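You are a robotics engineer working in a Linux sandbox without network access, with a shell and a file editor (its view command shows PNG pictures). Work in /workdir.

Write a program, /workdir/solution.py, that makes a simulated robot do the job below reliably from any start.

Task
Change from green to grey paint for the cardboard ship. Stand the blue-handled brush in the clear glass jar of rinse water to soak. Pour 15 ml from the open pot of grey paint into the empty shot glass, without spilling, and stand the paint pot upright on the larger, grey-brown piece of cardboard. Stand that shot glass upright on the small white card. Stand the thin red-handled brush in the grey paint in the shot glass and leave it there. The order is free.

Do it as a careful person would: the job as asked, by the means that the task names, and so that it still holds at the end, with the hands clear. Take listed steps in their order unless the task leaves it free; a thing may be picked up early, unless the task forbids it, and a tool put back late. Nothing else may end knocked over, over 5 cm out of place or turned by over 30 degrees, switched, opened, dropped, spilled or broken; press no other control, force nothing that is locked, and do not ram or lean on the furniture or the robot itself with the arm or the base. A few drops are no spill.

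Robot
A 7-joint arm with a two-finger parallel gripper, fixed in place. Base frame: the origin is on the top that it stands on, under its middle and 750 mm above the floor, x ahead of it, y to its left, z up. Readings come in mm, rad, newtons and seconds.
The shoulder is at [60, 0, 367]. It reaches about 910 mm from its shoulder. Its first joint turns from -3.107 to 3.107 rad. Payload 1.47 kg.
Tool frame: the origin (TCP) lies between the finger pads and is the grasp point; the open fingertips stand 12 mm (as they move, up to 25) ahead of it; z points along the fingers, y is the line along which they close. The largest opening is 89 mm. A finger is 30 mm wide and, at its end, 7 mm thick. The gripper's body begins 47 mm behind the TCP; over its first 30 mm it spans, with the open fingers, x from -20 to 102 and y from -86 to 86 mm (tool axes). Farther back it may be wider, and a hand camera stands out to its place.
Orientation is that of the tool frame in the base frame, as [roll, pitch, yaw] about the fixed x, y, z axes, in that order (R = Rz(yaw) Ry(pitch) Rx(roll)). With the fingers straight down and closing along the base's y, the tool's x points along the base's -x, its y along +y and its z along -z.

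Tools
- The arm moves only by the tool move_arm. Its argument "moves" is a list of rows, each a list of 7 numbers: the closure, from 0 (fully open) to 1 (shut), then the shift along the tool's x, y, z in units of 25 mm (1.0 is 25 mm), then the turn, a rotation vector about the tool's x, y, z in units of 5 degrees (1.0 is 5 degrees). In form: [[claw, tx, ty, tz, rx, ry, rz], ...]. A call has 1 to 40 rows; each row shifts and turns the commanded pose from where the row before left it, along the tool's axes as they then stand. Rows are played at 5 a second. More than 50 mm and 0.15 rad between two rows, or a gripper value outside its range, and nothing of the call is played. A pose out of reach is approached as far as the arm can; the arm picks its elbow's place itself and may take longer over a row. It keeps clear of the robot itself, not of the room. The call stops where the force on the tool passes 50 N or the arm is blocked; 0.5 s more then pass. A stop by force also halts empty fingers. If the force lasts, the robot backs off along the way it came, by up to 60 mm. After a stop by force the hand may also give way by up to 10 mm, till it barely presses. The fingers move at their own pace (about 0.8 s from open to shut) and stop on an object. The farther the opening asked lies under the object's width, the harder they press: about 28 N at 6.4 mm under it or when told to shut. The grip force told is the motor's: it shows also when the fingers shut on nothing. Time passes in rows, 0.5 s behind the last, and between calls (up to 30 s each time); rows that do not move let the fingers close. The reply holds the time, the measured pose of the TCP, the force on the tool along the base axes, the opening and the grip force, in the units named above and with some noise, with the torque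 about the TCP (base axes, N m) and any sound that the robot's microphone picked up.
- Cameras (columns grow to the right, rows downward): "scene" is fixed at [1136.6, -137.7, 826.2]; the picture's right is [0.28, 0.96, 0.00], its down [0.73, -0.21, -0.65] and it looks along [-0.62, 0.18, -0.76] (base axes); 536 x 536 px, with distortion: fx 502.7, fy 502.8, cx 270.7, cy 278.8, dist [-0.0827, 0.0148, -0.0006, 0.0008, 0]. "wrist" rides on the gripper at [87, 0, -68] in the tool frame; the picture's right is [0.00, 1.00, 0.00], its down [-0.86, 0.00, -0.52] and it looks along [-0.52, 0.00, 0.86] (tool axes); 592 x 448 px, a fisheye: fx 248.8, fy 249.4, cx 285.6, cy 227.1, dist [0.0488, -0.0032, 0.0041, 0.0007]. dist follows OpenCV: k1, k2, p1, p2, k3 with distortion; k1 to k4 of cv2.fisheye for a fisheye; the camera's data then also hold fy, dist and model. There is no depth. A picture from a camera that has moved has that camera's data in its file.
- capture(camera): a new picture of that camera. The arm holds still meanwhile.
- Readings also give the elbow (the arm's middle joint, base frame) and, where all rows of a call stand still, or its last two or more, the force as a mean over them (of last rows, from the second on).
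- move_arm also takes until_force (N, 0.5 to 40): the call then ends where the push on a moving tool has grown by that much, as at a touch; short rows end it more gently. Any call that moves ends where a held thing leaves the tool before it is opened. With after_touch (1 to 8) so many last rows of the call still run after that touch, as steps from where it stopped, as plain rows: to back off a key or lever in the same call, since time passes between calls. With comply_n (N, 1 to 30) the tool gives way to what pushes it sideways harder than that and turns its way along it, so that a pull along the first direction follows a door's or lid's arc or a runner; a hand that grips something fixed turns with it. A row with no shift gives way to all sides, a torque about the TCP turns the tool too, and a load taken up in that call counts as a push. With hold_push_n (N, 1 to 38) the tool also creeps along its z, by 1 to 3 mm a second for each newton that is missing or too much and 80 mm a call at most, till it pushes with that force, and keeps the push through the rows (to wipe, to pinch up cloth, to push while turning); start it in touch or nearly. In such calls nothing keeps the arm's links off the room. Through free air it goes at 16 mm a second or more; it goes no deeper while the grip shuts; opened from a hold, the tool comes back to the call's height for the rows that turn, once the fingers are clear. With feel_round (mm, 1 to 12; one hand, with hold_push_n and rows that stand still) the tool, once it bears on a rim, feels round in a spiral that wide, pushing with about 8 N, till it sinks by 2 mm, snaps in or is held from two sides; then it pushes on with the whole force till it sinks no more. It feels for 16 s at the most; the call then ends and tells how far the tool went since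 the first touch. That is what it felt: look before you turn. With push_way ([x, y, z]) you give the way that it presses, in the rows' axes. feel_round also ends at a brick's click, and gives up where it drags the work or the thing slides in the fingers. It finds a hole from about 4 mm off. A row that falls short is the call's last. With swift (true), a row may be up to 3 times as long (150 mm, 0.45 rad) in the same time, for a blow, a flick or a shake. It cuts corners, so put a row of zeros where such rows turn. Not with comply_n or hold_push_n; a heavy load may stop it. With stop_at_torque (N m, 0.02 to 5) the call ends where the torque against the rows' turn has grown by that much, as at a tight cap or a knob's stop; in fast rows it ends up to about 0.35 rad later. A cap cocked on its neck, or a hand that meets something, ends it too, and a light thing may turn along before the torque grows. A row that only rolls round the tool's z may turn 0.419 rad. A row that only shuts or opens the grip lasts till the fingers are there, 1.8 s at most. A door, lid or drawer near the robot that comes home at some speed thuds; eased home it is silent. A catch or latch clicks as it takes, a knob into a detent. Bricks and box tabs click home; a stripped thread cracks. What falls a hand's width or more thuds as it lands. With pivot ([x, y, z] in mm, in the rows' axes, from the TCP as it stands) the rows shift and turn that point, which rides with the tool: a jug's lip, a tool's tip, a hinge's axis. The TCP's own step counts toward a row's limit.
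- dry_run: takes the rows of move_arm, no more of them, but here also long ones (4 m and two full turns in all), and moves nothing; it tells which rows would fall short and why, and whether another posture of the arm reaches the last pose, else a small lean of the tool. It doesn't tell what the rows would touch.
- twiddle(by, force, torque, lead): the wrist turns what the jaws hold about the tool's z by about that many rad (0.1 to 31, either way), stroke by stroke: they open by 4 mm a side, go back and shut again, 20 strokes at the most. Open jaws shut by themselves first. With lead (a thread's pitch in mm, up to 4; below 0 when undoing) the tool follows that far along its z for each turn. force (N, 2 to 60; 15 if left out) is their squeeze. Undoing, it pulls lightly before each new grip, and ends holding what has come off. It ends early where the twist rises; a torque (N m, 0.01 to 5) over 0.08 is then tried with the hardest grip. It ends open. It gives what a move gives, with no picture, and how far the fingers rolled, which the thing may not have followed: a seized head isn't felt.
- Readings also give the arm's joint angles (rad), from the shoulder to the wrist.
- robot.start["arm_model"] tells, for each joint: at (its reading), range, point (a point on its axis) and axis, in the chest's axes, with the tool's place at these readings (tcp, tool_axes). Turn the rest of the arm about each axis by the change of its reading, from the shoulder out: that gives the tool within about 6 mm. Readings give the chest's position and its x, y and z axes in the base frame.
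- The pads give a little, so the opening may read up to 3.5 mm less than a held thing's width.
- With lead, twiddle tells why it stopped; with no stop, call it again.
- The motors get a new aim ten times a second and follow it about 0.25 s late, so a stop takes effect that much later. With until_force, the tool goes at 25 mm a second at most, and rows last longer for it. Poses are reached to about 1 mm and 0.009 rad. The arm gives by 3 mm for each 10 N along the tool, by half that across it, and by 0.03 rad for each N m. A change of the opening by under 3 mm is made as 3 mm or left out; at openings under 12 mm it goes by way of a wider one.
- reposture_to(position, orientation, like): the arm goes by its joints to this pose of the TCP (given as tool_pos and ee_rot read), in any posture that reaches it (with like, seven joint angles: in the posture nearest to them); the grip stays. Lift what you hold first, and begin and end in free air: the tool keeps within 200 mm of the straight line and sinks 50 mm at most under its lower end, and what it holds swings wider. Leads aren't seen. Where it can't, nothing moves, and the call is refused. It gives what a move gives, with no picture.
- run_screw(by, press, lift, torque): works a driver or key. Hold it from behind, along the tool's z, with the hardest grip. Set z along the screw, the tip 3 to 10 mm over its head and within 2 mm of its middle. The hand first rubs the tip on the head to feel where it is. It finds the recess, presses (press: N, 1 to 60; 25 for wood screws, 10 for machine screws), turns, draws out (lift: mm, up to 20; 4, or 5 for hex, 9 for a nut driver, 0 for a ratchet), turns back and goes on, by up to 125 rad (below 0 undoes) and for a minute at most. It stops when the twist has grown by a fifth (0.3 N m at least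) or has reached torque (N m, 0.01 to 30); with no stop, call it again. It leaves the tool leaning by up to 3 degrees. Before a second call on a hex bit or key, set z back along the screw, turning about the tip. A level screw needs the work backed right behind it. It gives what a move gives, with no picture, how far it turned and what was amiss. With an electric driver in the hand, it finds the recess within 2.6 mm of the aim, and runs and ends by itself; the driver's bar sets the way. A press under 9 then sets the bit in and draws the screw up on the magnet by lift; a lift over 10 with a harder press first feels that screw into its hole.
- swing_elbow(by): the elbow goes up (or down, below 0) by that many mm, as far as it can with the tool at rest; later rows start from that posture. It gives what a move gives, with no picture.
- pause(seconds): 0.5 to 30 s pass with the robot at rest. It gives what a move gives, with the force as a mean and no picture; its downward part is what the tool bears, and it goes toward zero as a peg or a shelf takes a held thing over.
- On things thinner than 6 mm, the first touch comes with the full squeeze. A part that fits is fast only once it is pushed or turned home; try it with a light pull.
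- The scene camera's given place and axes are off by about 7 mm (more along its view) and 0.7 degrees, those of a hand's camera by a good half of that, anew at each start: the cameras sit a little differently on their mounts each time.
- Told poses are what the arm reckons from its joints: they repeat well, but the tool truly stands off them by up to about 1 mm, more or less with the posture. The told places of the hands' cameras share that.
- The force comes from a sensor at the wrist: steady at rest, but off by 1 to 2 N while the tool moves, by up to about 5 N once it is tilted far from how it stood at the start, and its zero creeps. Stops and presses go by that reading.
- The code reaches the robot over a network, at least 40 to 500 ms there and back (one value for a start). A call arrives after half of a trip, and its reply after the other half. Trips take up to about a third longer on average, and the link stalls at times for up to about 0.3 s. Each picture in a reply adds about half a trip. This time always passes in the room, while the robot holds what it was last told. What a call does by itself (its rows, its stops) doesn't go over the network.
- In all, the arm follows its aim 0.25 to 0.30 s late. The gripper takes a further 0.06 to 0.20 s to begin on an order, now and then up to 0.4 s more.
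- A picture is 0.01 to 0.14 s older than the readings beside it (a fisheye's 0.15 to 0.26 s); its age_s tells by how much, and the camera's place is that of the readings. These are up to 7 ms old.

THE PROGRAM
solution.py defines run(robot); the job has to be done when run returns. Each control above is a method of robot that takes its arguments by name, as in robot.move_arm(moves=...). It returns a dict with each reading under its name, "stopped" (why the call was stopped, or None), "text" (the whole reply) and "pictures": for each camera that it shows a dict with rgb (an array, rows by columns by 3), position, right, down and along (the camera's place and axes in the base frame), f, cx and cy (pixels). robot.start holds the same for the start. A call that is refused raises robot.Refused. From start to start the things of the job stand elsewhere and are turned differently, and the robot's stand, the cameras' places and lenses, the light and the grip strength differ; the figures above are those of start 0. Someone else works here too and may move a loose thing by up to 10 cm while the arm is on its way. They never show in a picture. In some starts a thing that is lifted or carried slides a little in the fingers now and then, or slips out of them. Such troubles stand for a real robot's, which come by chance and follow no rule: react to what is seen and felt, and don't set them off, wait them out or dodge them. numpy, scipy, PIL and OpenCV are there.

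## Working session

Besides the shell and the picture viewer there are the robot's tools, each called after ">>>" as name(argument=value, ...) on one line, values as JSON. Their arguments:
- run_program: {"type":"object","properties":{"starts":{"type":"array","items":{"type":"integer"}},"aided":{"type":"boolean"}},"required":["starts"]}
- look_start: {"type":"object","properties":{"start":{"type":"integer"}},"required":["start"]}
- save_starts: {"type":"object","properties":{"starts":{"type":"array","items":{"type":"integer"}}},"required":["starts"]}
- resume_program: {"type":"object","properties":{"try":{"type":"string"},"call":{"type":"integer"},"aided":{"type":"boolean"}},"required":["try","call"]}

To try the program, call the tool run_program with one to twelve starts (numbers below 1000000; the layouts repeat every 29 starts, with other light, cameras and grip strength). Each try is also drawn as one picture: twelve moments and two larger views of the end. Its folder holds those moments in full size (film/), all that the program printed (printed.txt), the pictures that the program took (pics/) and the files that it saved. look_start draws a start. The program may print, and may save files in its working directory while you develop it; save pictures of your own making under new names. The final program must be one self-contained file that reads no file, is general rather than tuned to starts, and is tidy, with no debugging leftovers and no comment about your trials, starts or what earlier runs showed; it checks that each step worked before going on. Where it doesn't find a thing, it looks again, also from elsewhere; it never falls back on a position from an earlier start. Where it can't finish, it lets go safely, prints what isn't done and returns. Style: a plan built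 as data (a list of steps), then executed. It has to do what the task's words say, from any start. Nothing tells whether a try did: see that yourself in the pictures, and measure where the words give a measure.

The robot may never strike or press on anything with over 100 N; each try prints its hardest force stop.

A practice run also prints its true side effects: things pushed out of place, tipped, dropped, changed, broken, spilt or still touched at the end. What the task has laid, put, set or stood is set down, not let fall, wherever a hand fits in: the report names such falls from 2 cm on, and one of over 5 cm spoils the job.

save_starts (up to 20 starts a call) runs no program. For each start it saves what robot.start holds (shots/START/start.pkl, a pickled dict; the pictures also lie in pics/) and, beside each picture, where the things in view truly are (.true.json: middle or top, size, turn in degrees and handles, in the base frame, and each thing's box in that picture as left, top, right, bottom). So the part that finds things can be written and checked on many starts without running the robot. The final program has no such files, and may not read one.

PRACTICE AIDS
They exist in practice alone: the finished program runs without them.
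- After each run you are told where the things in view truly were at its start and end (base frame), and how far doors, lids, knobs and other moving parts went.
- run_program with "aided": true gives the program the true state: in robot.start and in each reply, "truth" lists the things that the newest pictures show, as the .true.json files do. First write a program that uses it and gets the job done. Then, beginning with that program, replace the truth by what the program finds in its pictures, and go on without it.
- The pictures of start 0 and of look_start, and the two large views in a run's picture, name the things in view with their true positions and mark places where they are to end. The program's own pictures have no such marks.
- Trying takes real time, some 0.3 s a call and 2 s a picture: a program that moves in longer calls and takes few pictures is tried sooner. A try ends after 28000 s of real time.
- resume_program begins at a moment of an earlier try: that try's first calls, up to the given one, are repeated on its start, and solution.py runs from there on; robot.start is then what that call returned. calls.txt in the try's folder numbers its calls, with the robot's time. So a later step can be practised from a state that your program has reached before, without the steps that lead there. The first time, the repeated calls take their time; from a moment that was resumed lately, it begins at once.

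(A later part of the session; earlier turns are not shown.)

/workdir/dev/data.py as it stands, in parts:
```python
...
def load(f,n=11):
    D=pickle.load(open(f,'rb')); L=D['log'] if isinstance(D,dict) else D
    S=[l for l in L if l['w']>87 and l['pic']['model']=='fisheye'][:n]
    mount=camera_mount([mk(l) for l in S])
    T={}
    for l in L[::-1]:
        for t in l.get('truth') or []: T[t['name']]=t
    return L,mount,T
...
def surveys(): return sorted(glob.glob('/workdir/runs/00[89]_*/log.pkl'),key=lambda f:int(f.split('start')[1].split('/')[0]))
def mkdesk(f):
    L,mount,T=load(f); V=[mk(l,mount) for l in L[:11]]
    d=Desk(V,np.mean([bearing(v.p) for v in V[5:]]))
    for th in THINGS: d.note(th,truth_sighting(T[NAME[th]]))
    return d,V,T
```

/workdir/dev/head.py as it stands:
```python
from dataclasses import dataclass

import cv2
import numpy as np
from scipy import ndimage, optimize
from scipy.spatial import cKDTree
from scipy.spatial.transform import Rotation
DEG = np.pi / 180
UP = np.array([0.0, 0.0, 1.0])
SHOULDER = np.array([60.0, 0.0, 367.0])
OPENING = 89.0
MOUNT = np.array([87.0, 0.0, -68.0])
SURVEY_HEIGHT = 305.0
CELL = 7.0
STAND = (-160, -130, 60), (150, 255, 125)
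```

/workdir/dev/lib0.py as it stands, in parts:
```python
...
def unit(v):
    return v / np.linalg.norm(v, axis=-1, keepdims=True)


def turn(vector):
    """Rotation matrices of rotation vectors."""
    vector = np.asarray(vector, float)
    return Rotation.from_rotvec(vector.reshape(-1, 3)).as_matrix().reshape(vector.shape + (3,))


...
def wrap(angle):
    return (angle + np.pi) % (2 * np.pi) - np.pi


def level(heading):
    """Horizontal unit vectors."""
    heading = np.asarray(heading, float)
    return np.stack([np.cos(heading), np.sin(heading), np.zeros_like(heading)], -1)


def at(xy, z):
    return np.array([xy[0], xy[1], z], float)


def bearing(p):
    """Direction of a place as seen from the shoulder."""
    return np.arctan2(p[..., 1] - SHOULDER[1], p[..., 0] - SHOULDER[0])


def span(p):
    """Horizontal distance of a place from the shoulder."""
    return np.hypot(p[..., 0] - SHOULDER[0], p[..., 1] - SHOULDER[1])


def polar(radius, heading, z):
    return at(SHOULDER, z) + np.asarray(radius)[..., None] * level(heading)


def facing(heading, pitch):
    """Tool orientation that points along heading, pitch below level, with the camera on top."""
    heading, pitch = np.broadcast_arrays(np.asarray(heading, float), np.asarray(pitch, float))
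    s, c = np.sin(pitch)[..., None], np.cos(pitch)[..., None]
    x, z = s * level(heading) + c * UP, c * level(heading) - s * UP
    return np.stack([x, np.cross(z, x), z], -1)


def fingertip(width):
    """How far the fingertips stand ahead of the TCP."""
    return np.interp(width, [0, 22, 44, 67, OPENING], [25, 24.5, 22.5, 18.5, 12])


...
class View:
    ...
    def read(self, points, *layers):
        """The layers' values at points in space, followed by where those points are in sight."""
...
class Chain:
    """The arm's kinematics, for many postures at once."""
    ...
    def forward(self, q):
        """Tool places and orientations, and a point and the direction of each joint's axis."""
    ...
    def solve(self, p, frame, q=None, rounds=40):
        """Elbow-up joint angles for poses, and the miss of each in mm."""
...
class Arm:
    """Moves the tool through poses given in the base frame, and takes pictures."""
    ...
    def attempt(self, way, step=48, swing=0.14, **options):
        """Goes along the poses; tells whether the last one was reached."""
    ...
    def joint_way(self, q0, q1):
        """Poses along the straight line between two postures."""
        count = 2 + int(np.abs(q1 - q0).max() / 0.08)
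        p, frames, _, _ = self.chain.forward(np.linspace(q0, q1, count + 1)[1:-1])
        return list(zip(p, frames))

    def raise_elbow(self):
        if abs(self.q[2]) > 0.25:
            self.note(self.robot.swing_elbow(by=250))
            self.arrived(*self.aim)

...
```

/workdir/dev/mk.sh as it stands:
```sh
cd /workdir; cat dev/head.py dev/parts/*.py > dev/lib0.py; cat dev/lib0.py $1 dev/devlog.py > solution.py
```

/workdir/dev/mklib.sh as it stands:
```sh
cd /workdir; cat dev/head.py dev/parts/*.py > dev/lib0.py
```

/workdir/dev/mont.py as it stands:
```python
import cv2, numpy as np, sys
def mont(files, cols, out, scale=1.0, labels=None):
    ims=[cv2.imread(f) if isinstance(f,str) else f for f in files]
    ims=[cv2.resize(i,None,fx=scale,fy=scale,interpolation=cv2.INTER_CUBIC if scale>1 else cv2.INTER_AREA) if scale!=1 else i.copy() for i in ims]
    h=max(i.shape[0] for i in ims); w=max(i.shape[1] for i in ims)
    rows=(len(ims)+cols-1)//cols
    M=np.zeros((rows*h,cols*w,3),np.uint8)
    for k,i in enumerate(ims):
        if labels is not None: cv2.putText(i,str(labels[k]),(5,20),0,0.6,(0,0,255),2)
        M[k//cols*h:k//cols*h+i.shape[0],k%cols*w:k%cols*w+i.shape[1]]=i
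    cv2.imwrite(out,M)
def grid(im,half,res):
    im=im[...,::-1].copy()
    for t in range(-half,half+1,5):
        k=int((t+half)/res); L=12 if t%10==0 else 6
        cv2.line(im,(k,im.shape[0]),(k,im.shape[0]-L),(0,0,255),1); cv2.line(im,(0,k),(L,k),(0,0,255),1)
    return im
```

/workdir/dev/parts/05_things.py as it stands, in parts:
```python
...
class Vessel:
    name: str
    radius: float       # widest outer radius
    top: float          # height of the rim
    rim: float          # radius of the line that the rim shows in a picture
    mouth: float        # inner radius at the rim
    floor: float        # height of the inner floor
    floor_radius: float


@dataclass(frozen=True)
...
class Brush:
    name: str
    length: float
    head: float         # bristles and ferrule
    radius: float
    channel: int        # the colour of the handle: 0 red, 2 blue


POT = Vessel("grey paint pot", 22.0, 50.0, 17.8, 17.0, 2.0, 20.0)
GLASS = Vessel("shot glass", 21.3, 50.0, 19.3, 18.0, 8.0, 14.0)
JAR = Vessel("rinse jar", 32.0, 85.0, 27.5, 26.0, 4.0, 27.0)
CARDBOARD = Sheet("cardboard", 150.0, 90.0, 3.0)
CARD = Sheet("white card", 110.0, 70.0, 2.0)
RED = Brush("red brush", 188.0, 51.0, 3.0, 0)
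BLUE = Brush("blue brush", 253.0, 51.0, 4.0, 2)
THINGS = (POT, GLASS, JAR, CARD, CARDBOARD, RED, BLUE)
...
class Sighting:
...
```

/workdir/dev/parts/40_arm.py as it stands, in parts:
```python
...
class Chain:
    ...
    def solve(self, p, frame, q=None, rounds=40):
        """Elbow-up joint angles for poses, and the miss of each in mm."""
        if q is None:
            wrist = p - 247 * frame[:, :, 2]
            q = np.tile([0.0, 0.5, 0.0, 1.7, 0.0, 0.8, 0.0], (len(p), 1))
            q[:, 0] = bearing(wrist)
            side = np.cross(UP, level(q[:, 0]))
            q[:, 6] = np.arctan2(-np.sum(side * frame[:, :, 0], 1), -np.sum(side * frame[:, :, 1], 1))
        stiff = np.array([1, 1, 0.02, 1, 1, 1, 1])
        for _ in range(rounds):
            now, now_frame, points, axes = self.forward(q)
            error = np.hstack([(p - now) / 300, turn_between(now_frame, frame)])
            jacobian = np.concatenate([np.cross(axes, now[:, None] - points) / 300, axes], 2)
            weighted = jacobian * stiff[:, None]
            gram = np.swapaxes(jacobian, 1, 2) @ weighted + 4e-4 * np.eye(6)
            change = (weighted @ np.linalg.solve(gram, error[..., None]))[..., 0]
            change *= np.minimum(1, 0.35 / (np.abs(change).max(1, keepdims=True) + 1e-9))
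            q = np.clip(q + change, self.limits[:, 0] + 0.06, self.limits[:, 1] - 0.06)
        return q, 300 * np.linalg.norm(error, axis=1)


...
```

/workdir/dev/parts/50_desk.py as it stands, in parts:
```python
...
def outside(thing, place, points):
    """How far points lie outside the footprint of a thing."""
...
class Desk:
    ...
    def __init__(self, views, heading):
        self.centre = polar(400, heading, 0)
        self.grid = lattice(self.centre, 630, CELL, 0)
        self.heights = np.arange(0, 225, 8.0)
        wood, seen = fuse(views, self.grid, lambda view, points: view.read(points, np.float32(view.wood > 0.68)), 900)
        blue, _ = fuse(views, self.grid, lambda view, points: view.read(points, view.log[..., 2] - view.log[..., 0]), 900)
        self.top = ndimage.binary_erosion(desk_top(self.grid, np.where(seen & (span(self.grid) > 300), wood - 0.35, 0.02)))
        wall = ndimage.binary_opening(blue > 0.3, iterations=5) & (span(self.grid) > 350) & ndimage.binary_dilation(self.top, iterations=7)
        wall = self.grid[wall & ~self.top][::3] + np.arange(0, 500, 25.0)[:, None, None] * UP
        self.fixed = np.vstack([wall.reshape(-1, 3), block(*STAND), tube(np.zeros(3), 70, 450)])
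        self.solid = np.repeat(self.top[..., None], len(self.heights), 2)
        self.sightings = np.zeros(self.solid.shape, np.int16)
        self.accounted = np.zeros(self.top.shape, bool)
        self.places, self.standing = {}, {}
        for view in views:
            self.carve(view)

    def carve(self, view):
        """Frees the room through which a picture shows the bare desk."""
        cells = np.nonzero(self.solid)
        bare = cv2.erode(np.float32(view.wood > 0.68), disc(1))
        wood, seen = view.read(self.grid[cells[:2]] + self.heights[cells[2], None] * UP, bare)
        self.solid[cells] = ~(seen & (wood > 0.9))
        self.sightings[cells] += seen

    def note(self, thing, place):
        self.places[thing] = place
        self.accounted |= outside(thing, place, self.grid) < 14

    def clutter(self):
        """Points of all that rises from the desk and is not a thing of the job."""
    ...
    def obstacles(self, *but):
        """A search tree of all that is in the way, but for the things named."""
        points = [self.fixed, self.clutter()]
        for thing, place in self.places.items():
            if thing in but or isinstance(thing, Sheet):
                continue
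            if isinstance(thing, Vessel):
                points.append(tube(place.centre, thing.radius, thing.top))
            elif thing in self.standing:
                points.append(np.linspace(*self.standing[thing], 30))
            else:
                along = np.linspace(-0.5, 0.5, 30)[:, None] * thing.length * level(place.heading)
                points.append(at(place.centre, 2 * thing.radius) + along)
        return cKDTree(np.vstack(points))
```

View /workdir/view/a.png

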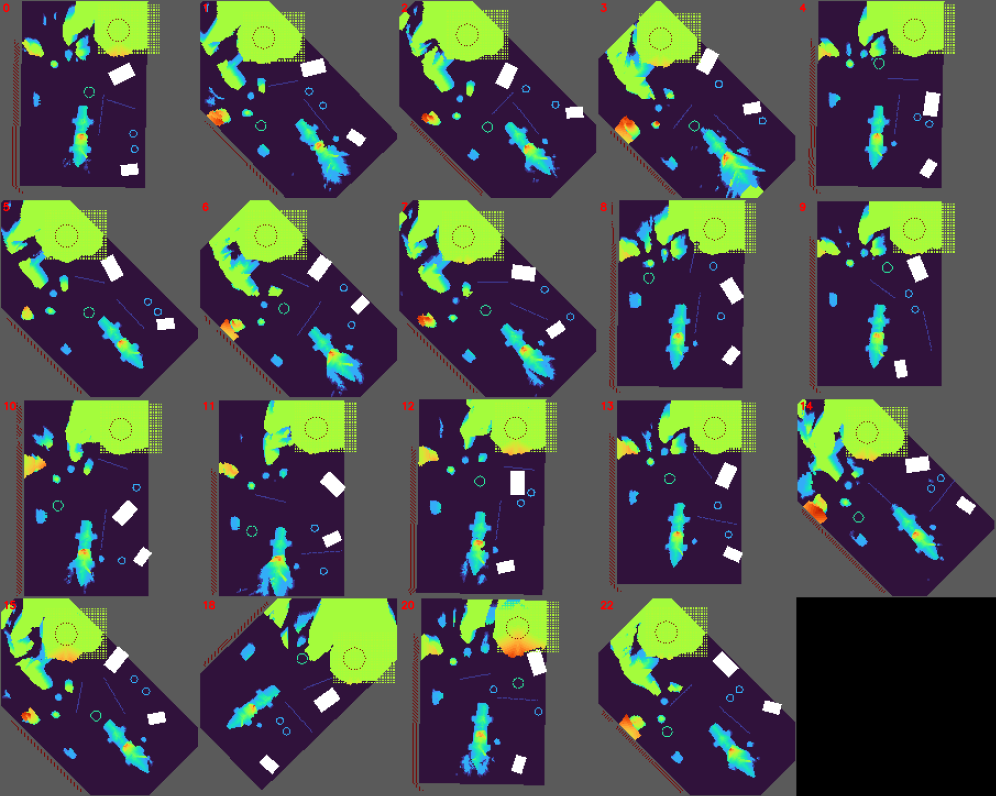

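```bash
cd /workdir/dev; cat > parts/60_plan.py <<'E'
# ---------------------------------------------------------------- grips, and ways for the hand

@dataclass
class Grip:
    """How a thing sits in the hand. A thing's own z runs from its foot (a brush's tip) to its top."""
    thing: object
    foot: np.ndarray    # in the tool frame
    axes: np.ndarray    # the thing's axes in the tool frame
    cost: float = 0.0

    def poses(self, foot, axes):
        """Tool poses that give the thing these poses."""
        frame = axes @ self.axes.T
        return foot - frame @ self.foot, frame

    def spheres(self):
        if isinstance(self.thing, Vessel):
            heights, radius = np.array([15.0, 35.0]), self.thing.radius + 4
        else:
            heights, radius = np.linspace(4, self.thing.length, 14), 8.0
        return np.c_[self.foot + heights[:, None] * self.axes[:, 2], np.full(len(heights), radius)]


def make_grip(thing, pitch, height, ahead, cost, flipped=False):
    """The hand pitched down along the thing's x, with the TCP at a height on its axis or short of it."""
    axes = (facing(0, pitch * DEG) @ turn(flipped * np.pi * UP)).T
    return Grip(thing, axes @ (ahead, 0, -height), axes, cost)


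def grips(thing):
    """The grips that suit a thing."""
    if thing is POT:
        return [make_grip(thing, pitch, 30, 0, abs(pitch - 45) * 0.6) for pitch in (38, 45, 52, 59)]
    if thing is GLASS:
        return [make_grip(thing, pitch, height, ahead, 1.2 * ahead + 0.1 * abs(pitch - 50))
                for pitch in (38, 44, 52, 62) for height, ahead in ((40, 0), (45, 6), (48, 11))]
    choice = []
    for pitch in (0, 12, 22):
        s, c = np.sin(pitch * DEG), np.cos(pitch * DEG)
        ahead = fingertip(0) * c + PAD * s + 1 - thing.radius
        for pinch in thing.pinches:
            height = pinch + fingertip(0) * s - PAD * c * (pitch > 0)
            choice += [make_grip(thing, pitch, height, ahead, 0.3 * pitch + 12 * flipped, flipped) for flipped in (0, 1)]
    return choice


def hand_spheres(width):
    """Spheres (x, y, z, radius) around the hand, in the tool frame; the first eight are the pads."""
    tip, half = fingertip(width), width / 2
    pads = [(x, s * (half + 4.5), tip - z, 8) for x in (-8, 8) for z in (7, 22) for s in (1, -1)]
    sides = [(0, half + 11, tip - 44, 17), (0, half + 27, tip - 64, 19), (0, 0.4 * half + 50, -72, 18),
             (0, 28, -68, 23), (0, 22, -105, 32), (0, 16, -140, 38), (94, 7, -76, 23)]
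    middle = [(-47, 0, -86, 21), (-47, 0, -110, 21), (55, 0, -100, 25), (0, 0, -185, 44), (0, 0, -230, 44), (0, 0, -275, 46)]
    return np.array(pads + [(x, s * y, z, r) for x, y, z, r in sides for s in (1, -1)] + middle)


def spun(angles):
    return turn(np.asarray(angles, float)[..., None] * UP)


def leaning(towards, lean):
    return turn(np.asarray(lean, float)[..., None] * level(towards + np.pi / 2))


def sequence(*poses):
    """Stacks the poses of many candidate ways: places (ways, poses, 3) and frames (ways, poses, 3, 3)."""
    places, frames = zip(*poses)
    return np.stack(places, 1), np.stack(frames, 1)


def pick_ways(grip, place, choices):
    """Straight in along the fingers. A choice is the hand's heading for a vessel, and its roll for a brush."""
    thing, foot, axes = grip.thing, place.centre, spun(choices[:, 0])
    if isinstance(thing, Brush):
        foot = at(foot + thing.length / 2 * level(place.heading), thing.radius)
        axes = spun(place.heading + np.pi) @ turn([0, np.pi / 2, 0]) @ axes
    p, frame = grip.poses(foot, axes)
    return sequence(*[(p - back * frame[:, :, 2], frame) for back in (120, 80, 40, 0)])


def place_ways(grip, place, choices):
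    """From where the spot is in sight, over it and down. A choice is a heading and an offset from the spot."""
    heading = choices[:, 0]
    p, frame = grip.poses(place.centre + choices[:, 1:] @ np.eye(2, 3), spun(heading))
    return sequence((p - 90 * level(heading) + 130 * UP, frame), (p + 70 * UP, frame), (p + 25 * UP, frame), (p, frame))


def pour_pose(grip, glass, heading, tilt):
    """The pot's lip just past the middle of the glass, as low as the pot's side lets it come."""
    s, c = np.sin(tilt), np.cos(tilt)
    bulge, overlap = POT.radius - LIP, GLASS.radius + PAST
    rise = np.minimum((overlap + bulge * c) * c / np.maximum(s, 0.01), POT.top * c + 4 * (1 - s)) + bulge * s + 6
    axes = spun(heading) @ turn([0, tilt, 0])
    lip = glass.centre + (GLASS.top + rise) * UP + PAST * level(heading)
    return grip.poses(lip - axes @ (LIP, 0, POT.top), axes)


def pour_ways(grip, glass, choices):
    heading = choices[:, 0]
    p, frame = pour_pose(grip, glass, heading, 0.0)
    return sequence((p - 70 * level(heading) + 40 * UP, frame),
                    *[pour_pose(grip, glass, heading, tilt * DEG) for tilt in (0, 30, 50, 70, 90)])


def stand_ways(grip, vessel, place, choices):
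    """Tip first down to the floor, over towards the rim, and away. A choice is a heading and the way to lean."""
    heading, towards = choices.T
    depth, inward = vessel.top - vessel.floor, -level(towards)
    floor = place.centre + vessel.floor * UP
    steep = leaning(towards, STEEP) @ spun(heading)
    entry = floor + 0.5 * depth * np.tan(STEEP) * inward
    out, gap = vessel.floor_radius - 8, vessel.mouth - 8
    p, frame = grip.poses(floor + out * inward, leaning(towards, np.arctan2(out + gap, depth)) @ spun(heading))
    return sequence(grip.poses(entry + (depth + 25) * UP, steep), grip.poses(entry, steep), (p, frame),
                    (p - 60 * frame[:, :, 2], frame))


def combinations(*values):
    return np.stack(np.meshgrid(*values), -1).reshape(-1, len(values))


def clearances(chain, tree, p, frame, q, spheres):
    """For each pose, the least gap between the obstacles and the spheres or the forearm."""
    joints = chain.forward(q)[2]
    arm = np.stack([joints[:, 5] + share * (joints[:, 3] - joints[:, 5]) for share in (0, 0.25, 0.5)], 1)
    centres = np.concatenate([p[:, None] + spheres[:, :3] @ np.swapaxes(frame, 1, 2), arm], 1)
    radii = np.r_[spheres[:, 3], 62, 52, 52]
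    gaps = tree.query(centres, distance_upper_bound=115)[0] - radii
    over = centres[:, 8:, 2] - radii[8:]
    return np.minimum(gaps.min(1), 2 * over.min(1))


def strain(chain, q, miss):
    """The cost of postures that are stretched, folded or twisted."""
    spare = REACH - np.linalg.norm(chain.forward(q)[2][:, 5] - SHOULDER, axis=1)
    return (1000 * (miss > 1) + 300 * (spare < 2) + 0.12 * np.maximum(18 - spare, 0) ** 2
            + 200 * np.maximum(q[:, 3] - 2.5, 0) + 60 * np.maximum(np.abs(q[:, 6]) - 2.75, 0)
            + 20 * np.maximum(np.abs(q[:, 4]) - 2.0, 0) + 60 * np.maximum(np.abs(q[:, 2]) - 0.3, 0))


def crowding(gap, wanted=30):
    return 0.04 * np.maximum(wanted - gap, 0) ** 2 + 12 * np.maximum(6 - gap, 0)


@dataclass
class Way:
    cost: float
    gap: float
    choice: np.ndarray
    q: np.ndarray       # the posture in which it begins


def best_way(chain, tree, ways, choices, costs, width):
    """The cheapest of the candidate ways."""
    places, frames = ways
    spheres, q, postures, worst, gap = hand_spheres(width), None, [], 0, np.inf
    for p, frame in zip(np.swapaxes(places, 0, 1), np.swapaxes(frames, 0, 1)):
        q, miss = chain.solve(p, frame, q, 30 if q is None else 14)
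        worst = np.maximum(worst, strain(chain, q, miss))
        gap = np.minimum(gap, clearances(chain, tree, p, frame, q, spheres))
        postures.append(q)
    swing = np.abs(np.diff(postures, axis=0)).max((0, 2))
    total = costs + worst + crowding(gap) + 15 * np.maximum(swing - 1.0, 0)
    k = np.argmin(total)
    return Way(total[k], gap[k], choices[k:k + 1], postures[0][k])


class Planner:
    """Chooses grips and ways that the arm can reach and that keep clear of things."""

    def __init__(self, chain, desk):
        self.chain, self.desk = chain, desk

    @staticmethod
    def headings(place, step):
        offsets = np.arange(-140, 141, step) * DEG
        return bearing(place.centre) + offsets

    @staticmethod
    def slant(place, headings):
        return 2 * (headings - bearing(place.centre)) ** 2

    def pick(self, grip):
        thing = grip.thing
        place = self.desk.places[thing]
        if isinstance(thing, Vessel):
            choices = self.headings(place, 7)[:, None]
            costs = self.slant(place, choices[:, 0])
        else:
            choices = np.array([[0], [7], [-7], [14], [-14]]) * DEG
            costs = 0.15 * (choices[:, 0] / DEG) ** 2
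        return best_way(self.chain, self.desk.obstacles(thing), pick_ways(grip, place, choices), choices, costs, thing.gape)

    def place(self, grip, place, sheet=None):
        """On a sheet, the vessel may stand off the middle as long as it stays well inside."""
        offsets = np.zeros((1, 2))
        if sheet:
            room = np.array([sheet.length, sheet.width]) / 2 - 27
            offsets = (combinations((-1, -0.5, 0, 0.5, 1), (-1, 0, 1)) * room) @ spun(place.heading)[:2, :2].T
        headings = self.headings(place, 10)
        choices = np.c_[np.repeat(headings, len(offsets)), np.tile(offsets, (len(headings), 1))]
        costs = self.slant(place, choices[:, 0]) + 0.7 * np.hypot(choices[:, 1], choices[:, 2])
        tree = self.desk.obstacles(grip.thing)
        costs += 3 * crowding(tree.query(place.centre + choices[:, 1:] @ np.eye(2, 3) + 10 * UP)[0] - grip.thing.radius, 20)
        return best_way(self.chain, tree, place_ways(grip, place, choices), choices, costs, grip.thing.gape)

    def pour(self, grip, glass):
        choices = self.headings(glass, 7)[:, None]
        return best_way(self.chain, self.desk.obstacles(POT, GLASS), pour_ways(grip, glass, choices), choices,
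                        self.slant(glass, choices[:, 0]), 2 * POT.radius)

    def stand(self, grip, vessel):
        """The brush is to lean away from whatever the hand has yet to get at."""
        brush, place = grip.thing, self.desk.places[vessel]
        choices = combinations(self.headings(place, 20), bearing(place.centre) + np.arange(0, 360, 30) * DEG)
        costs = self.slant(place, choices[:, 0])
        handles = [np.linspace(*resting(brush, vessel, place, towards), 8)[4:] for towards in choices[:, 1]]
        costs += crowding(self.desk.obstacles(brush, vessel).query(handles)[0].min(1), 45)
        for other in (RED, BLUE, GLASS, JAR):
            if other not in (brush, vessel) and not self.desk.standing:
                apart = np.linalg.norm((handles - self.desk.places[other].centre)[..., :2], axis=-1).min(1)
                costs += 0.15 * np.maximum(220 - apart, 0)
        return best_way(self.chain, self.desk.obstacles(brush), stand_ways(grip, vessel, place, choices), choices, costs,
                        RELEASE)

    def grip(self, thing, *uses):
        """The grip that serves best for picking the thing up and for all that follows, and its cost."""
        rated = sorted(((grip.cost + self.pick(grip).cost, grip) for grip in grips(thing)), key=lambda pair: pair[0])
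        best, least = None, np.inf
        for cost, grip in rated:
            for use in uses:
                cost += use(grip).cost if cost < least else 0
            if cost < least:
                best, least = grip, cost
        return best, least


def resting(brush, vessel, place, towards):
    """The two ends of a brush that leans in a vessel."""
    out = vessel.floor_radius - 3
    tip = place.centre + vessel.floor * UP - out * level(towards)
    return tip, tip + brush.length * unit((out + vessel.mouth - 3) * level(towards) + (vessel.top - vessel.floor) * UP)


E
cat >> head.py <<'E'
REACH = 649.0                               # of the wrist, from the shoulder
PAD = 15.0                                  # half the width of a finger
LIP = 17.5                                  # radius of the pot's pouring edge
PAST = 4.0                                  # how far the lip is held past the middle of the glass
STEEP = 12 * DEG                            # the lean of a brush on its way into a vessel
RELEASE = 50.0                              # the opening that lets a standing brush go
E
python3 - <<'E'
s=open('parts/05_things.py').read()
s=s.replace("""    floor_radius: float
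""","""    floor_radius: float
    gape: float = 80.0  # the opening with which the hand comes to it
""")
s=s.replace("""    channel: int        # the colour of the handle: 0 red, 2 blue
""","""    channel: int        # the colour of the handle: 0 red, 2 blue
    pinches: tuple      # where it may be taken, from the tip
    gape: float = 32.0
""")
s=s.replace("51.0, 3.0, 0)","51.0, 3.0, 0, (100, 125))").replace("51.0, 4.0, 2)","51.0, 4.0, 2, (130, 160))")
open('parts/05_things.py','w').write(s)
s=open('parts/50_desk.py').read()
s=s.replace("self.places, self.standing = {}, {}","self.places, self.standing, self.trees = {}, {}, {}")
s=s.replace("""        self.sightings[cells] += seen
""","""        self.sightings[cells] += seen
        self.trees = {}
""")
s=s.replace("""outside(thing, place, self.grid) < 14
""","""outside(thing, place, self.grid) < 14
        self.trees = {}
""")
s=s.replace("""        points = [self.fixed, self.clutter()]
""","""        if but in self.trees:
            return self.trees[but]
        points = [self.fixed, self.clutter()]
""")
s=s.replace("""        return cKDTree(np.vstack(points))""","""        self.trees[but] = cKDTree(np.vstack(points), balanced_tree=False)
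        return self.trees[but]""")
open('parts/50_desk.py','w').write(s)
E
sh mklib.sh; cat > t_plan.py <<'E'
from data import *
def desc(g): 
    f=g.axes.T; return f"p{np.arcsin(-f[2,2])/DEG:.0f}{'F' if f[2,0]<0 else ''} h{-(g.axes.T@g.foot)[2]:.0f}"
def wd(w,pl): return f"{w.cost:.0f}/g{min(w.gap,99):.0f}/{wrap(w.choice[0,0]-bearing(pl.centre))/DEG:.0f}"
for f in surveys():
    t0=time.time(); d,V,T=mkdesk(f); P=Planner(Chain(pickle.load(open(f,'rb'))['start']),d); pl=d.places
    o=f.split('start')[1].split('/')[0]
    g,c=P.grip(POT,lambda g:P.place(g,pl[CARDBOARD],CARDBOARD))
    o+=f" POT {desc(g)} {wd(P.pick(g),pl[POT])} pour@{span(pl[GLASS].centre):.0f} {wd(P.pour(g,pl[GLASS]),pl[GLASS])} put {wd(P.place(g,pl[CARDBOARD],CARDBOARD),pl[CARDBOARD])}"
    d.note(POT,Sighting(pl[CARDBOARD].centre,0,1))
    g,c=P.grip(GLASS,lambda g:P.place(g,pl[CARD],CARD)); w=P.place(g,pl[CARD],CARD)
    o+=f" |GL {desc(g)} {wd(P.pick(g),pl[GLASS])} {wd(w,pl[CARD])}"
    d.note(GLASS,Sighting(pl[CARD].centre+at(w.choice[0,1:],2),0,1))
    for b,v in ((RED,GLASS),(BLUE,JAR)):
        g,c=P.grip(b,lambda g:P.stand(g,v)); w=P.stand(g,v); k=P.pick(g)
        o+=f" |{b.name[:3]} {desc(g)} {k.cost:.0f}/g{min(k.gap,99):.0f} {wd(w,pl[v])},{wrap(w.choice[0,1]-bearing(pl[v].centre))/DEG:.0f}"
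        d.standing[b]=resting(b,v,pl[v],w.choice[0,1]); d.trees={}
    print(o,f'{time.time()-t0:.0f}s')
E
python3 t_plan.py
```

```text
0 POT p59 h30 0/g66/0 pour@704 1016/g27/84 put 78/g46/120 |GL p38 h40 0/g70/0 2/g70/0 |red p-0 h125 0/g59 0/g65/0,0 |blu p-0F h160 0/g27 2/g36/-60,0 11s
1 POT p52 h30 4/g45/-77 pour@530 2/g55/63 put 15/g25/110 |GL p44 h40 1/g30/-42 0/g29/0 |red p-0F h100 73/g43 3/g23/-40,-60 |blu p12 h151 8/g33 1/g41/-40,0 10s
2 POT p45 h30 2/g40/-63 pour@679 338/g85/84 put 17/g55/100 |GL p52 h40 0/g92/0 0/g92/0 |red p-0 h100 0/g30 0/g41/0,0 |blu p-0F h160 1/g26 1/g32/-40,0 11s
3 POT p45 h30 4/g67/77 pour@796 1010/g85/0 put 39/g24/-140 |GL p52 h40 0/g92/0 0/g92/0 |red p22 h120 7/g17 0/g56/0,30 |blu p-0F h130 12/g19 2/g25/40,30 11s
4 POT p45 h30 5/g29/-91 pour@494 2/g53/-56 put 5/g67/-80 |GL p44 h40 1/g40/49 0/g87/0 |red p22 h120 61/g48 0/g58/0,0 |blu p-0F h160 0/g29 4/g41/-80,0 12s
5 POT p45 h30 0/g53/0 pour@719 1018/g85/0 put 17/g32/110 |GL p52 h40 0/g77/0 0/g82/0 |red p22 h120 12/g56 0/g58/0,0 |blu p-0 h160 0/g46 2/g47/-60,0 8s
6 POT p45 h30 1/g67/-42 pour@746 1012/g55/63 put 11/g43/90 |GL p52 h40 0/g65/0 0/g92/0 |red p22 h120 0/g63 0/g58/0,0 |blu p-0 h160 0/g40 2/g52/-60,0 9s
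7 POT p45 h30 1/g67/-35 pour@815 1013/g85/-56 put 5/g64/90 |GL p52 h40 0/g92/0 0/g37/0 |red p22 h120 0/g34 0/g58/0,0 |blu p-0 h160 0/g59 2/g52/-60,0 10s
8 POT p38 h30 1027/g50/-140 pour@498 1/g85/-49 put 15/g50/-100 |GL p52 h40 1/g54/-42 0/g92/0 |red p22 h120 61/g26 0/g58/0,0 |blu p-0F h160 6/g18 1/g33/-40,0 8s
9 POT p38 h30 16/g31/84 pour@451 2/g49/-63 put 1029/g50/140 |GL p38 h40 4/g38/-77 4/g36/0 |red p22 h95 0/g28 0/g34/0,0 |blu p-0 h160 0/g59 7/g52/-100,-30 12s
10 POT p45 h30 16/g67/-98 pour@777 1013/g67/35 put 2/g67/-60 |GL p52 h40 0/g40/0 0/g92/0 |red p22F h95 122/g14 0/g33/-20,0 |blu p22 h155 5/g23 0/g48/0,0 9s
11 POT p45 h30 1/g67/-35 pour@853 1011/g85/35 put 17/g67/-100 |GL p38 h48 16/g36/0 0/g80/0 |red p-0 h100 0/g59 13/g40/60,90 |blu p-0 h130 8/g38 1/g26/0,0 10s
12 POT p45 h30 12/g39/-91 pour@417 2/g49/-63 put 20/g31/100 |GL p44 h40 5/g36/-84 0/g35/0 |red p22 h120 75/g25 0/g58/0,0 |blu p22 h125 1/g24 9/g19/-80,30 11s
13 POT p52 h30 2/g49/-63 pour@624 4/g55/-77 put 38/g57/130 |GL p52 h40 0/g51/0 0/g92/0 |red p22 h120 64/g40 0/g58/0,0 |blu p-0 h160 0/g50 3/g52/-60,0 9s
14 POT p45 h30 7/g28/105 pour@524 2/g34/-56 put 13/g32/90 |GL p62 h40 0/g28/21 0/g92/0 |red p12F h116 7/g39 3/g52/40,0 |blu p-0 h160 0/g59 2/g52/-60,0 10s
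15 POT p45 h30 5/g26/84 pour@490 2/g85/-56 put 22/g24/-130 |GL p52 h40 1/g60/42 0/g77/0 |red p-0 h100 48/g11 0/g41/0,0 |blu p-0 h160 0/g59 2/g37/40,-30 9s
18 POT p52 h30 3/g27/-70 pour@580 2/g49/63 put 25/g72/-130 |GL p52 h40 0/g56/-28 0/g92/0 |red p-0F h100 106/g28 3/g23/40,60 |blu p-0 h160 0/g59 4/g49/-80,0 9s
20 POT p38 h30 3/g27/-63 pour@366 25/g52/-112 put 1027/g35/140 |GL p52 h40 7/g33/84 0/g81/0 |red p12 h91 0/g63 0/g30/0,0 |blu p22 h155 2/g22 4/g44/-80,0 10s
22 POT p45 h30 4/g31/-77 pour@541 2/g34/-56 put 7/g53/-90 |GL p52 h40 1/g48/-35 0/g92/0 |red p22 h120 151/g-1 0/g58/0,0 |blu p22 h155 0/g33 1/g44/-40,0 8s
```

```bash
cd /workdir/dev; cat > t_near.py <<'E'
from data import *
D=pickle.load(open('../runs/009_start0/log.pkl','rb')); c=Chain(D['start'])
for r in (177,200):
 for pitch in (45,60,75,90):
  for z in (30,140):
    h=np.array([0,60,90,110,130,150,170])*DEG; p=np.tile(polar(r,0,z),(len(h),1)); F=facing(h,pitch*DEG)
    if z>100: p=p-at([0,0],z-30)-120*F[:,:,2]
    q,m=c.solve(p,F,rounds=60)
    print(r,pitch,z,' | '.join(f"{qq[3]:.2f} {qq[4]:5.2f} {qq[5]:5.2f} {qq[6]:5.2f}{'X' if mm>1 else ' '}" for qq,mm in zip(q,m)))
E
python3 t_near.py
```

```text
177 45 30 3.10  0.06 -1.60  0.07X | 2.90  1.59  0.76 -2.99X | 2.78  1.04  0.70 -2.99X | 2.70  0.72  0.73 -2.99X | 2.63  0.46  0.78 -2.99X | 2.57  0.24  0.83 -2.99X | 2.54  0.03  0.86 -2.99X
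177 45 140 3.10  0.93  2.13  2.99X | 2.99  0.74  0.93 -2.95  | 2.72  0.54  1.02 -2.94  | 2.56  0.41  1.09 -2.95  | 2.43  0.28  1.16 -2.99  | 2.34  0.16  1.21 -2.99X | 2.29  0.04  1.24 -2.99X
177 60 30 3.09  0.00 -1.60  0.01X | 2.96  1.94  0.57 -2.99X | 2.89  1.38  0.49 -2.99X | 2.86  0.99  0.48 -2.99X | 2.82  0.63  0.49 -2.99X | 2.79  0.32  0.51 -2.99X | 2.77  0.05  0.53 -2.99X
177 60 140 3.10  0.03  2.92  2.99X | 3.10  0.66  0.88 -2.47X | 2.96  0.54  0.85 -2.72  | 2.83  0.41  0.89 -2.81  | 2.73  0.28  0.94 -2.90  | 2.65  0.17  0.97 -2.99  | 2.62  0.05  0.99 -2.99X
177 75 30 3.10  0.00 -1.11  0.00X | 2.92  2.23  0.32 -2.99X | 2.91  1.80  0.28 -2.99X | 2.92  1.49  0.24 -2.99X | 2.94  1.11  0.19 -2.99X | 2.99  0.42  0.13 -2.99X | 2.99 -0.04  0.15 -2.99 
177 75 140 3.10 -0.00  1.82  0.00X | 3.10  0.32  1.66 -1.61X | 3.10  0.36  0.75 -2.25X | 3.08  0.30  0.74 -2.49  | 3.01  0.22  0.76 -2.70  | 2.96  0.14  0.77 -2.88  | 2.93  0.04  0.78 -2.99X
177 90 30 3.10  0.00 -0.35  0.00X | 3.10  0.00 -0.35 -1.05X | 3.10  0.00 -0.35 -1.57X | 3.10  0.00 -0.35 -1.92X | 3.10  0.00 -0.35 -2.27X | 3.10  0.00 -0.35 -2.62X | 3.10  0.00 -0.35 -2.97X
177 90 140 3.10  0.00  0.82  0.00X | 3.10  0.00  0.82 -1.05X | 3.10  0.00  0.82 -1.57X | 3.10  0.00  0.82 -1.92X | 3.10  0.00  0.82 -2.27X | 3.10  0.00  0.82 -2.62X | 3.10  0.00  0.83 -2.97X
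200 45 30 3.10  0.34 -1.60  0.66X | 2.86  1.63  0.78 -2.99X | 2.73  1.06  0.73 -2.99X | 2.64  0.73  0.77 -2.99X | 2.56  0.47  0.83 -2.99X | 2.50  0.25  0.88 -2.99X | 2.46  0.04  0.91 -2.99X
200 45 140 3.10  0.77  2.65  2.99X | 2.97  0.83  0.91 -2.93  | 2.67  0.58  1.02 -2.91  | 2.50  0.43  1.11 -2.93  | 2.36  0.30  1.18 -2.97  | 2.26  0.17  1.24 -2.99X | 2.20  0.04  1.27 -2.99X
200 60 30 3.07  0.00 -1.60  0.00X | 2.91  1.93  0.56 -2.99X | 2.84  1.34  0.50 -2.99X | 2.80  0.96  0.50 -2.99X | 2.76  0.61  0.53 -2.99X | 2.72  0.32  0.56 -2.99X | 2.70  0.05  0.58 -2.99X
200 60 140 3.10 -0.07  2.08  0.10X | 3.10  0.77  0.78 -2.47X | 2.91  0.58  0.83 -2.69  | 2.77  0.43  0.89 -2.79  | 2.65  0.30  0.95 -2.88  | 2.58  0.17  0.99 -2.98  | 2.53  0.06  1.01 -2.99X
200 75 30 3.10  0.00 -0.97  0.00X | 2.87  2.16  0.29 -2.99X | 2.87  1.69  0.26 -2.99X | 2.88  1.35  0.24 -2.99X | 2.90  0.94  0.21 -2.99X | 2.92  0.43  0.19 -2.99X | 2.92 -0.00  0.20 -2.99X
200 75 140 3.10 -0.00  1.67  0.00X | 3.10  0.39  0.79 -1.70X | 3.10  0.41  0.67 -2.24  | 3.01  0.33  0.71 -2.48  | 2.93  0.24  0.74 -2.68  | 2.88  0.14  0.76 -2.87  | 2.86  0.04  0.77 -2.99X
200 90 30 3.09  0.00 -0.28  0.00  | 3.09  0.00 -0.28 -1.05  | 3.09  0.00 -0.28 -1.57  | 3.09  0.00 -0.28 -1.92  | 3.09  0.00 -0.28 -2.27  | 3.09  0.00 -0.28 -2.62  | 3.09  0.00 -0.28 -2.97 
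200 90 140 3.10  0.00  0.63  0.00X | 3.10  0.00  0.63 -1.05X | 3.10  0.00  0.63 -1.57X | 3.10  0.00  0.64 -1.92X | 3.10  0.00  0.64 -2.27X | 3.10  0.00  0.64 -2.62X | 3.10  0.00  0.64 -2.97X
```

```bash
cd /workdir/dev; cat > r_dry.py <<'E'
def run(robot):
    arm=Arm(robot); b=30*DEG
    def goto(p,F):
        q,_=arm.chain.solve(p[None],F[None]); ok=arm.attempt(arm.joint_way(arm.q,q[0])+[(p,F)]); arm.raise_elbow(); print('at',ok,arm.q.round(2))
    def dry(way,label):
        rows,_=arm.rows(way,1e4,2.0); r=robot.dry_run(moves=rows)
        print(label,{k:v for k,v in r.items() if k in('would fall short',)} or 'ok', r['text'][-260:] if label[-1]=='!' else '')
    goto(polar(380,b,250),facing(b,90*DEG))
    for z in (140,30):
        for h in (0,90):
            rs=np.arange(340,150,-20.)
            dry([(polar(r,b,z),facing(b+h*DEG,90*DEG)) for r in rs],f'vert z{z} h{h} r340-20i'+'!'*(h==0))
    for pitch in (45,60):
      for h in (90,120,140):
        goto(polar(380,b,250),facing(b+h*DEG,pitch*DEG))
        dry([(polar(r,b,30),facing(b+h*DEG,pitch*DEG)) for r in np.arange(340,150,-20.)],f'p{pitch} h{h}')
E
sh mk.sh dev/r_dry.py
```

```text
(no output)
```

>>> run_program(starts=[8], aided=true)

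```text
start 8: the program ran to its end; ended at 24 s after 18 calls; force stops 0; side effects: none; picture: runs/010_start8/film.png
truly, at the start (base frame, mm): flat paint brush middle [537.0, -110.0, 4.0], turned -7.0 degrees; rinse jar middle [311.0, -420.0, 43.0], turned -163.0 degrees; grey paint pot middle [237.0, -9.0, 25.0], turned 21.0 degrees; empty shot glass middle [556.0, 39.0, 25.0], turned -132.0 degrees; cardboard test panel middle [393.0, 109.0, 1.0], turned 32.0 degrees; white name card middle [806.0, 105.0, 1.0], turned 142.0 degrees; round paint brush middle [184.0, -137.0, 3.0], turned 167.0 degrees; red flag middle [662.0, -234.0, 188.0], turned 174.0 degrees; green paint bottle cap middle [215.0, -410.0, 100.0], turned 180.0 degrees; green paint bottle middle [215.0, -410.0, 52.0], turned 180.0 degrees; red paint pot cap middle [135.0, -210.0, 48.0], turned 180.0 degrees; red paint pot middle [135.0, -210.0, 25.0], turned 180.0 degrees; sponge middle [450.0, -500.0, 16.0]; grey paint pot cap middle [150.0, -320.0, 6.0], turned 180.0 degrees; cardboard ship middle [684.0, -235.0, 93.0], turned 174.0 degrees
truly, at the end (base frame, mm): flat paint brush middle [537.0, -110.0, 4.0], turned -7.0 degrees; rinse jar middle [311.0, -420.0, 43.0], turned -163.0 degrees; grey paint pot middle [237.0, -9.0, 25.0], turned 21.0 degrees; empty shot glass middle [556.0, 39.0, 25.0], turned -132.0 degrees; cardboard test panel middle [393.0, 109.0, 1.0], turned 32.0 degrees; white name card middle [806.0, 105.0, 1.0], turned 142.0 degrees; round paint brush middle [184.0, -137.0, 3.0], turned 167.0 degrees
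at True [ 0.09 -0.21  0.42  2.48  0.11  0.86 -0.09]
vert z140 h0 r340-20i! {'would fall short': "row 9, 10 (row 9: the arm would meet the robot's body; short by 10.0 mm and 0.0 rad; another posture of the arm reaches the last pose)"} would fall short: row 9, 10 (row 9: the arm would meet the robot's body; short by 10.0 mm and 0.0 rad; another posture of the arm reaches the last pose)
vert z140 h90 r340-20i {'would fall short': 'row 10 (row 10: joint 4 at its end (1 is at the shoulder); short by 20.0 mm and 0.0 rad; another posture of the arm reaches the last pose)'} 
vert z30 h0 r340-20i! ok every row is in reach
vert z30 h90 r340-20i {'would fall short': "row 9, 10 (row 9: the arm would meet the robot's body; short by 6.0 mm and 0.0 rad; no clear posture reaches the last pose from here; it does with the tool turned by [-0.122, 0.227, 0.0] rad about the base axes)"} 
at True [ 0.04  0.03  0.09  2.35  0.76  1.24 -2.4 ]
p45 h90 ok 
at True [ 0.09  0.25  0.14  2.05  0.48  1.48 -2.59]
p45 h120 ok 
at True [ 0.13  0.36  0.19  1.88  0.29  1.62 -2.72]
p45 h140 ok 
at True [ 0.12 -0.09  0.14  2.41  0.61  1.06 -2.21]
p60 h90 ok 
at True [ 0.14  0.08  0.16  2.2   0.38  1.27 -2.5 ]
p60 h120 ok 
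at True [ 0.17  0.16  0.2   2.09  0.24  1.36 -2.7 ]
p60 h140 ok 
cpu 0 calls 18 pics 0
```

```bash
cd /workdir/dev; python3 - <<'E'
s=open('parts/40_arm.py').read()
s=s.replace("""        stiff = np.array([1, 1, 0.02, 1, 1, 1, 1])
        for _ in range(rounds):
""","""        low, high = self.limits.T + [[0.08], [-0.08]]
        change = np.zeros_like(q)
        for _ in range(rounds):
            ease = np.array([1, 1, 0.03, 1, 1, 1, 1]) * np.clip(np.where(change > 0, high - q, q - low) / 0.1, 1e-3, 1)
""")
s=s.replace("jacobian * stiff[:, None]","jacobian * ease[..., None]").replace("gram = np.swapaxes(jacobian, 1, 2) @ weighted + 4e-4","gram = np.swapaxes(jacobian, 1, 2) @ weighted + 2e-4")
s=s.replace("q = np.clip(q + change, self.limits[:, 0] + 0.06, self.limits[:, 1] - 0.06)","q = np.clip(q + change, low, high)")
open('parts/40_arm.py','w').write(s)
s=open('parts/60_plan.py').read()
a=s.index("    return (1000 * (miss > 1)"); b=s.index("def crowding")
s=s[:a]+"""    excess = np.maximum(np.abs(q) - (3.0, 2.0, 0.2, 2.5, 2.0, 2.4, 2.7), 0)
    return (1000 * (miss > 1) + 300 * (spare < 2) + 0.12 * np.maximum(18 - spare, 0) ** 2
            + excess @ (0, 0, 15, 25, 20, 20, 25) + 200 * np.maximum(q[:, 3] - 2.9, 0))


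"""+s[b:]
s=s.replace("np.arange(-140, 141, step)","np.arange(-150, 151, step)")
open('parts/60_plan.py','w').write(s)
E
sh mklib.sh; python3 t_plan.py
```

```text
0 POT p45 h30 0/g63/4 pour@704 1014/g85/81 put 18/g53/-110 |GL p38 h40 0/g70/-3 2/g70/0 |red p-0 h125 0/g59 0/g63/-10,-60 |blu p-0 h160 7/g27 3/g52/-70,0 12s
1 POT p45 h30 7/g44/-80 pour@530 2/g57/53 put 13/g25/110 |GL p44 h40 1/g31/-45 0/g29/0 |red p-0F h100 16/g49 2/g27/-30,-30 |blu p-0 h160 12/g22 2/g52/-50,0 10s
2 POT p45 h30 3/g33/67 pour@679 22/g85/-87 put 11/g52/80 |GL p52 h40 0/g92/-3 0/g92/0 |red p-0 h100 0/g30 2/g40/10,30 |blu p-0 h160 9/g26 2/g52/-50,0 9s
3 POT p45 h30 5/g67/74 pour@796 1010/g85/-3 put 30/g15/-150 |GL p52 h40 0/g92/-3 0/g92/0 |red p22 h120 7/g17 0/g55/10,60 |blu p-0 h130 21/g11 3/g24/-50,30 9s
4 POT p45 h30 5/g26/-87 pour@494 2/g85/53 put 5/g67/-80 |GL p44 h40 2/g45/53 0/g87/0 |red p-0 h125 16/g52 0/g63/10,60 |blu p-0 h160 7/g29 6/g52/-90,0 11s
5 POT p45 h30 0/g55/-3 pour@719 1018/g85/-3 put 13/g25/100 |GL p52 h40 0/g78/-3 0/g82/0 |red p22 h120 2/g52 0/g55/10,60 |blu p-0 h160 0/g46 3/g50/-50,30 9s
6 POT p45 h30 1/g67/-38 pour@746 1020/g59/60 put 8/g31/80 |GL p52 h40 0/g66/-3 0/g92/0 |red p12 h116 2/g63 0/g52/10,60 |blu p-0 h160 0/g40 3/g52/-70,0 9s
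7 POT p45 h30 1/g67/-38 pour@815 1018/g85/32 put 6/g52/80 |GL p52 h40 0/g92/-3 0/g37/0 |red p22 h120 0/g34 0/g55/10,60 |blu p-0 h160 1/g59 3/g52/-70,0 9s
8 POT p45 h30 21/g42/-129 pour@498 2/g85/53 put 10/g62/80 |GL p52 h40 1/g52/-38 0/g92/0 |red p22 h120 8/g26 0/g55/10,60 |blu p-0 h160 12/g18 2/g52/-50,0 9s
9 POT p45 h30 9/g39/81 pour@451 2/g36/53 put 21/g41/120 |GL p38 h40 5/g40/-80 4/g36/0 |red p-0 h125 2/g28 2/g29/10,60 |blu p-0 h160 0/g59 7/g52/-90,0 12s
10 POT p45 h30 11/g67/-80 pour@777 1009/g70/-38 put 3/g67/-60 |GL p52 h40 0/g43/-3 0/g92/0 |red p22F h95 52/g14 1/g32/-30,0 |blu p-0 h160 12/g19 2/g52/-50,0 8s
11 POT p45 h30 1/g67/-38 pour@853 1014/g85/46 put 11/g67/-80 |GL p38 h48 16/g36/-3 0/g80/0 |red p-0 h125 0/g59 13/g29/10,60 |blu p-0 h130 9/g24 2/g24/10,60 10s
12 POT p45 h30 9/g48/-80 pour@417 2/g85/60 put 12/g42/90 |GL p44 h40 6/g32/-80 0/g35/0 |red p22 h120 12/g32 0/g56/-10,30 |blu p-0 h160 8/g25 4/g52/-70,0 14s
13 POT p45 h30 5/g47/-73 pour@624 3/g59/-73 put 15/g67/-110 |GL p52 h40 0/g51/-3 0/g92/0 |red p22 h120 9/g33 0/g55/-10,-90 |blu p-0 h160 0/g50 3/g51/-70,0 12s
14 POT p45 h30 7/g26/102 pour@524 2/g29/53 put 10/g32/90 |GL p62 h40 1/g27/25 0/g92/0 |red p-0 h100 5/g31 4/g39/-50,0 |blu p-0 h160 0/g59 2/g49/-50,30 10s
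15 POT p45 h30 5/g31/88 pour@490 2/g85/53 put 17/g24/-130 |GL p52 h40 1/g60/39 0/g77/0 |red p-0 h100 32/g7 1/g40/-10,-30 |blu p-0 h160 0/g59 2/g52/-50,0 9s
18 POT p45 h30 3/g30/-73 pour@580 2/g42/53 put 14/g67/-100 |GL p52 h40 1/g57/-31 0/g92/0 |red p-0F h100 39/g28 2/g27/-30,-30 |blu p-0 h160 0/g59 4/g48/-70,0 10s
20 POT p45 h30 2/g31/-59 pour@366 7/g43/-80 put 20/g26/120 |GL p52 h40 6/g43/74 0/g81/0 |red p-0 h125 1/g59 0/g62/10,60 |blu p22 h155 2/g22 4/g44/-70,30 10s
22 POT p45 h30 3/g28/-73 pour@541 2/g68/53 put 7/g49/80 |GL p52 h40 1/g46/32 0/g92/0 |red p22 h120 133/g-1 0/g55/10,60 |blu p22 h155 1/g33 1/g38/30,0 8s
```

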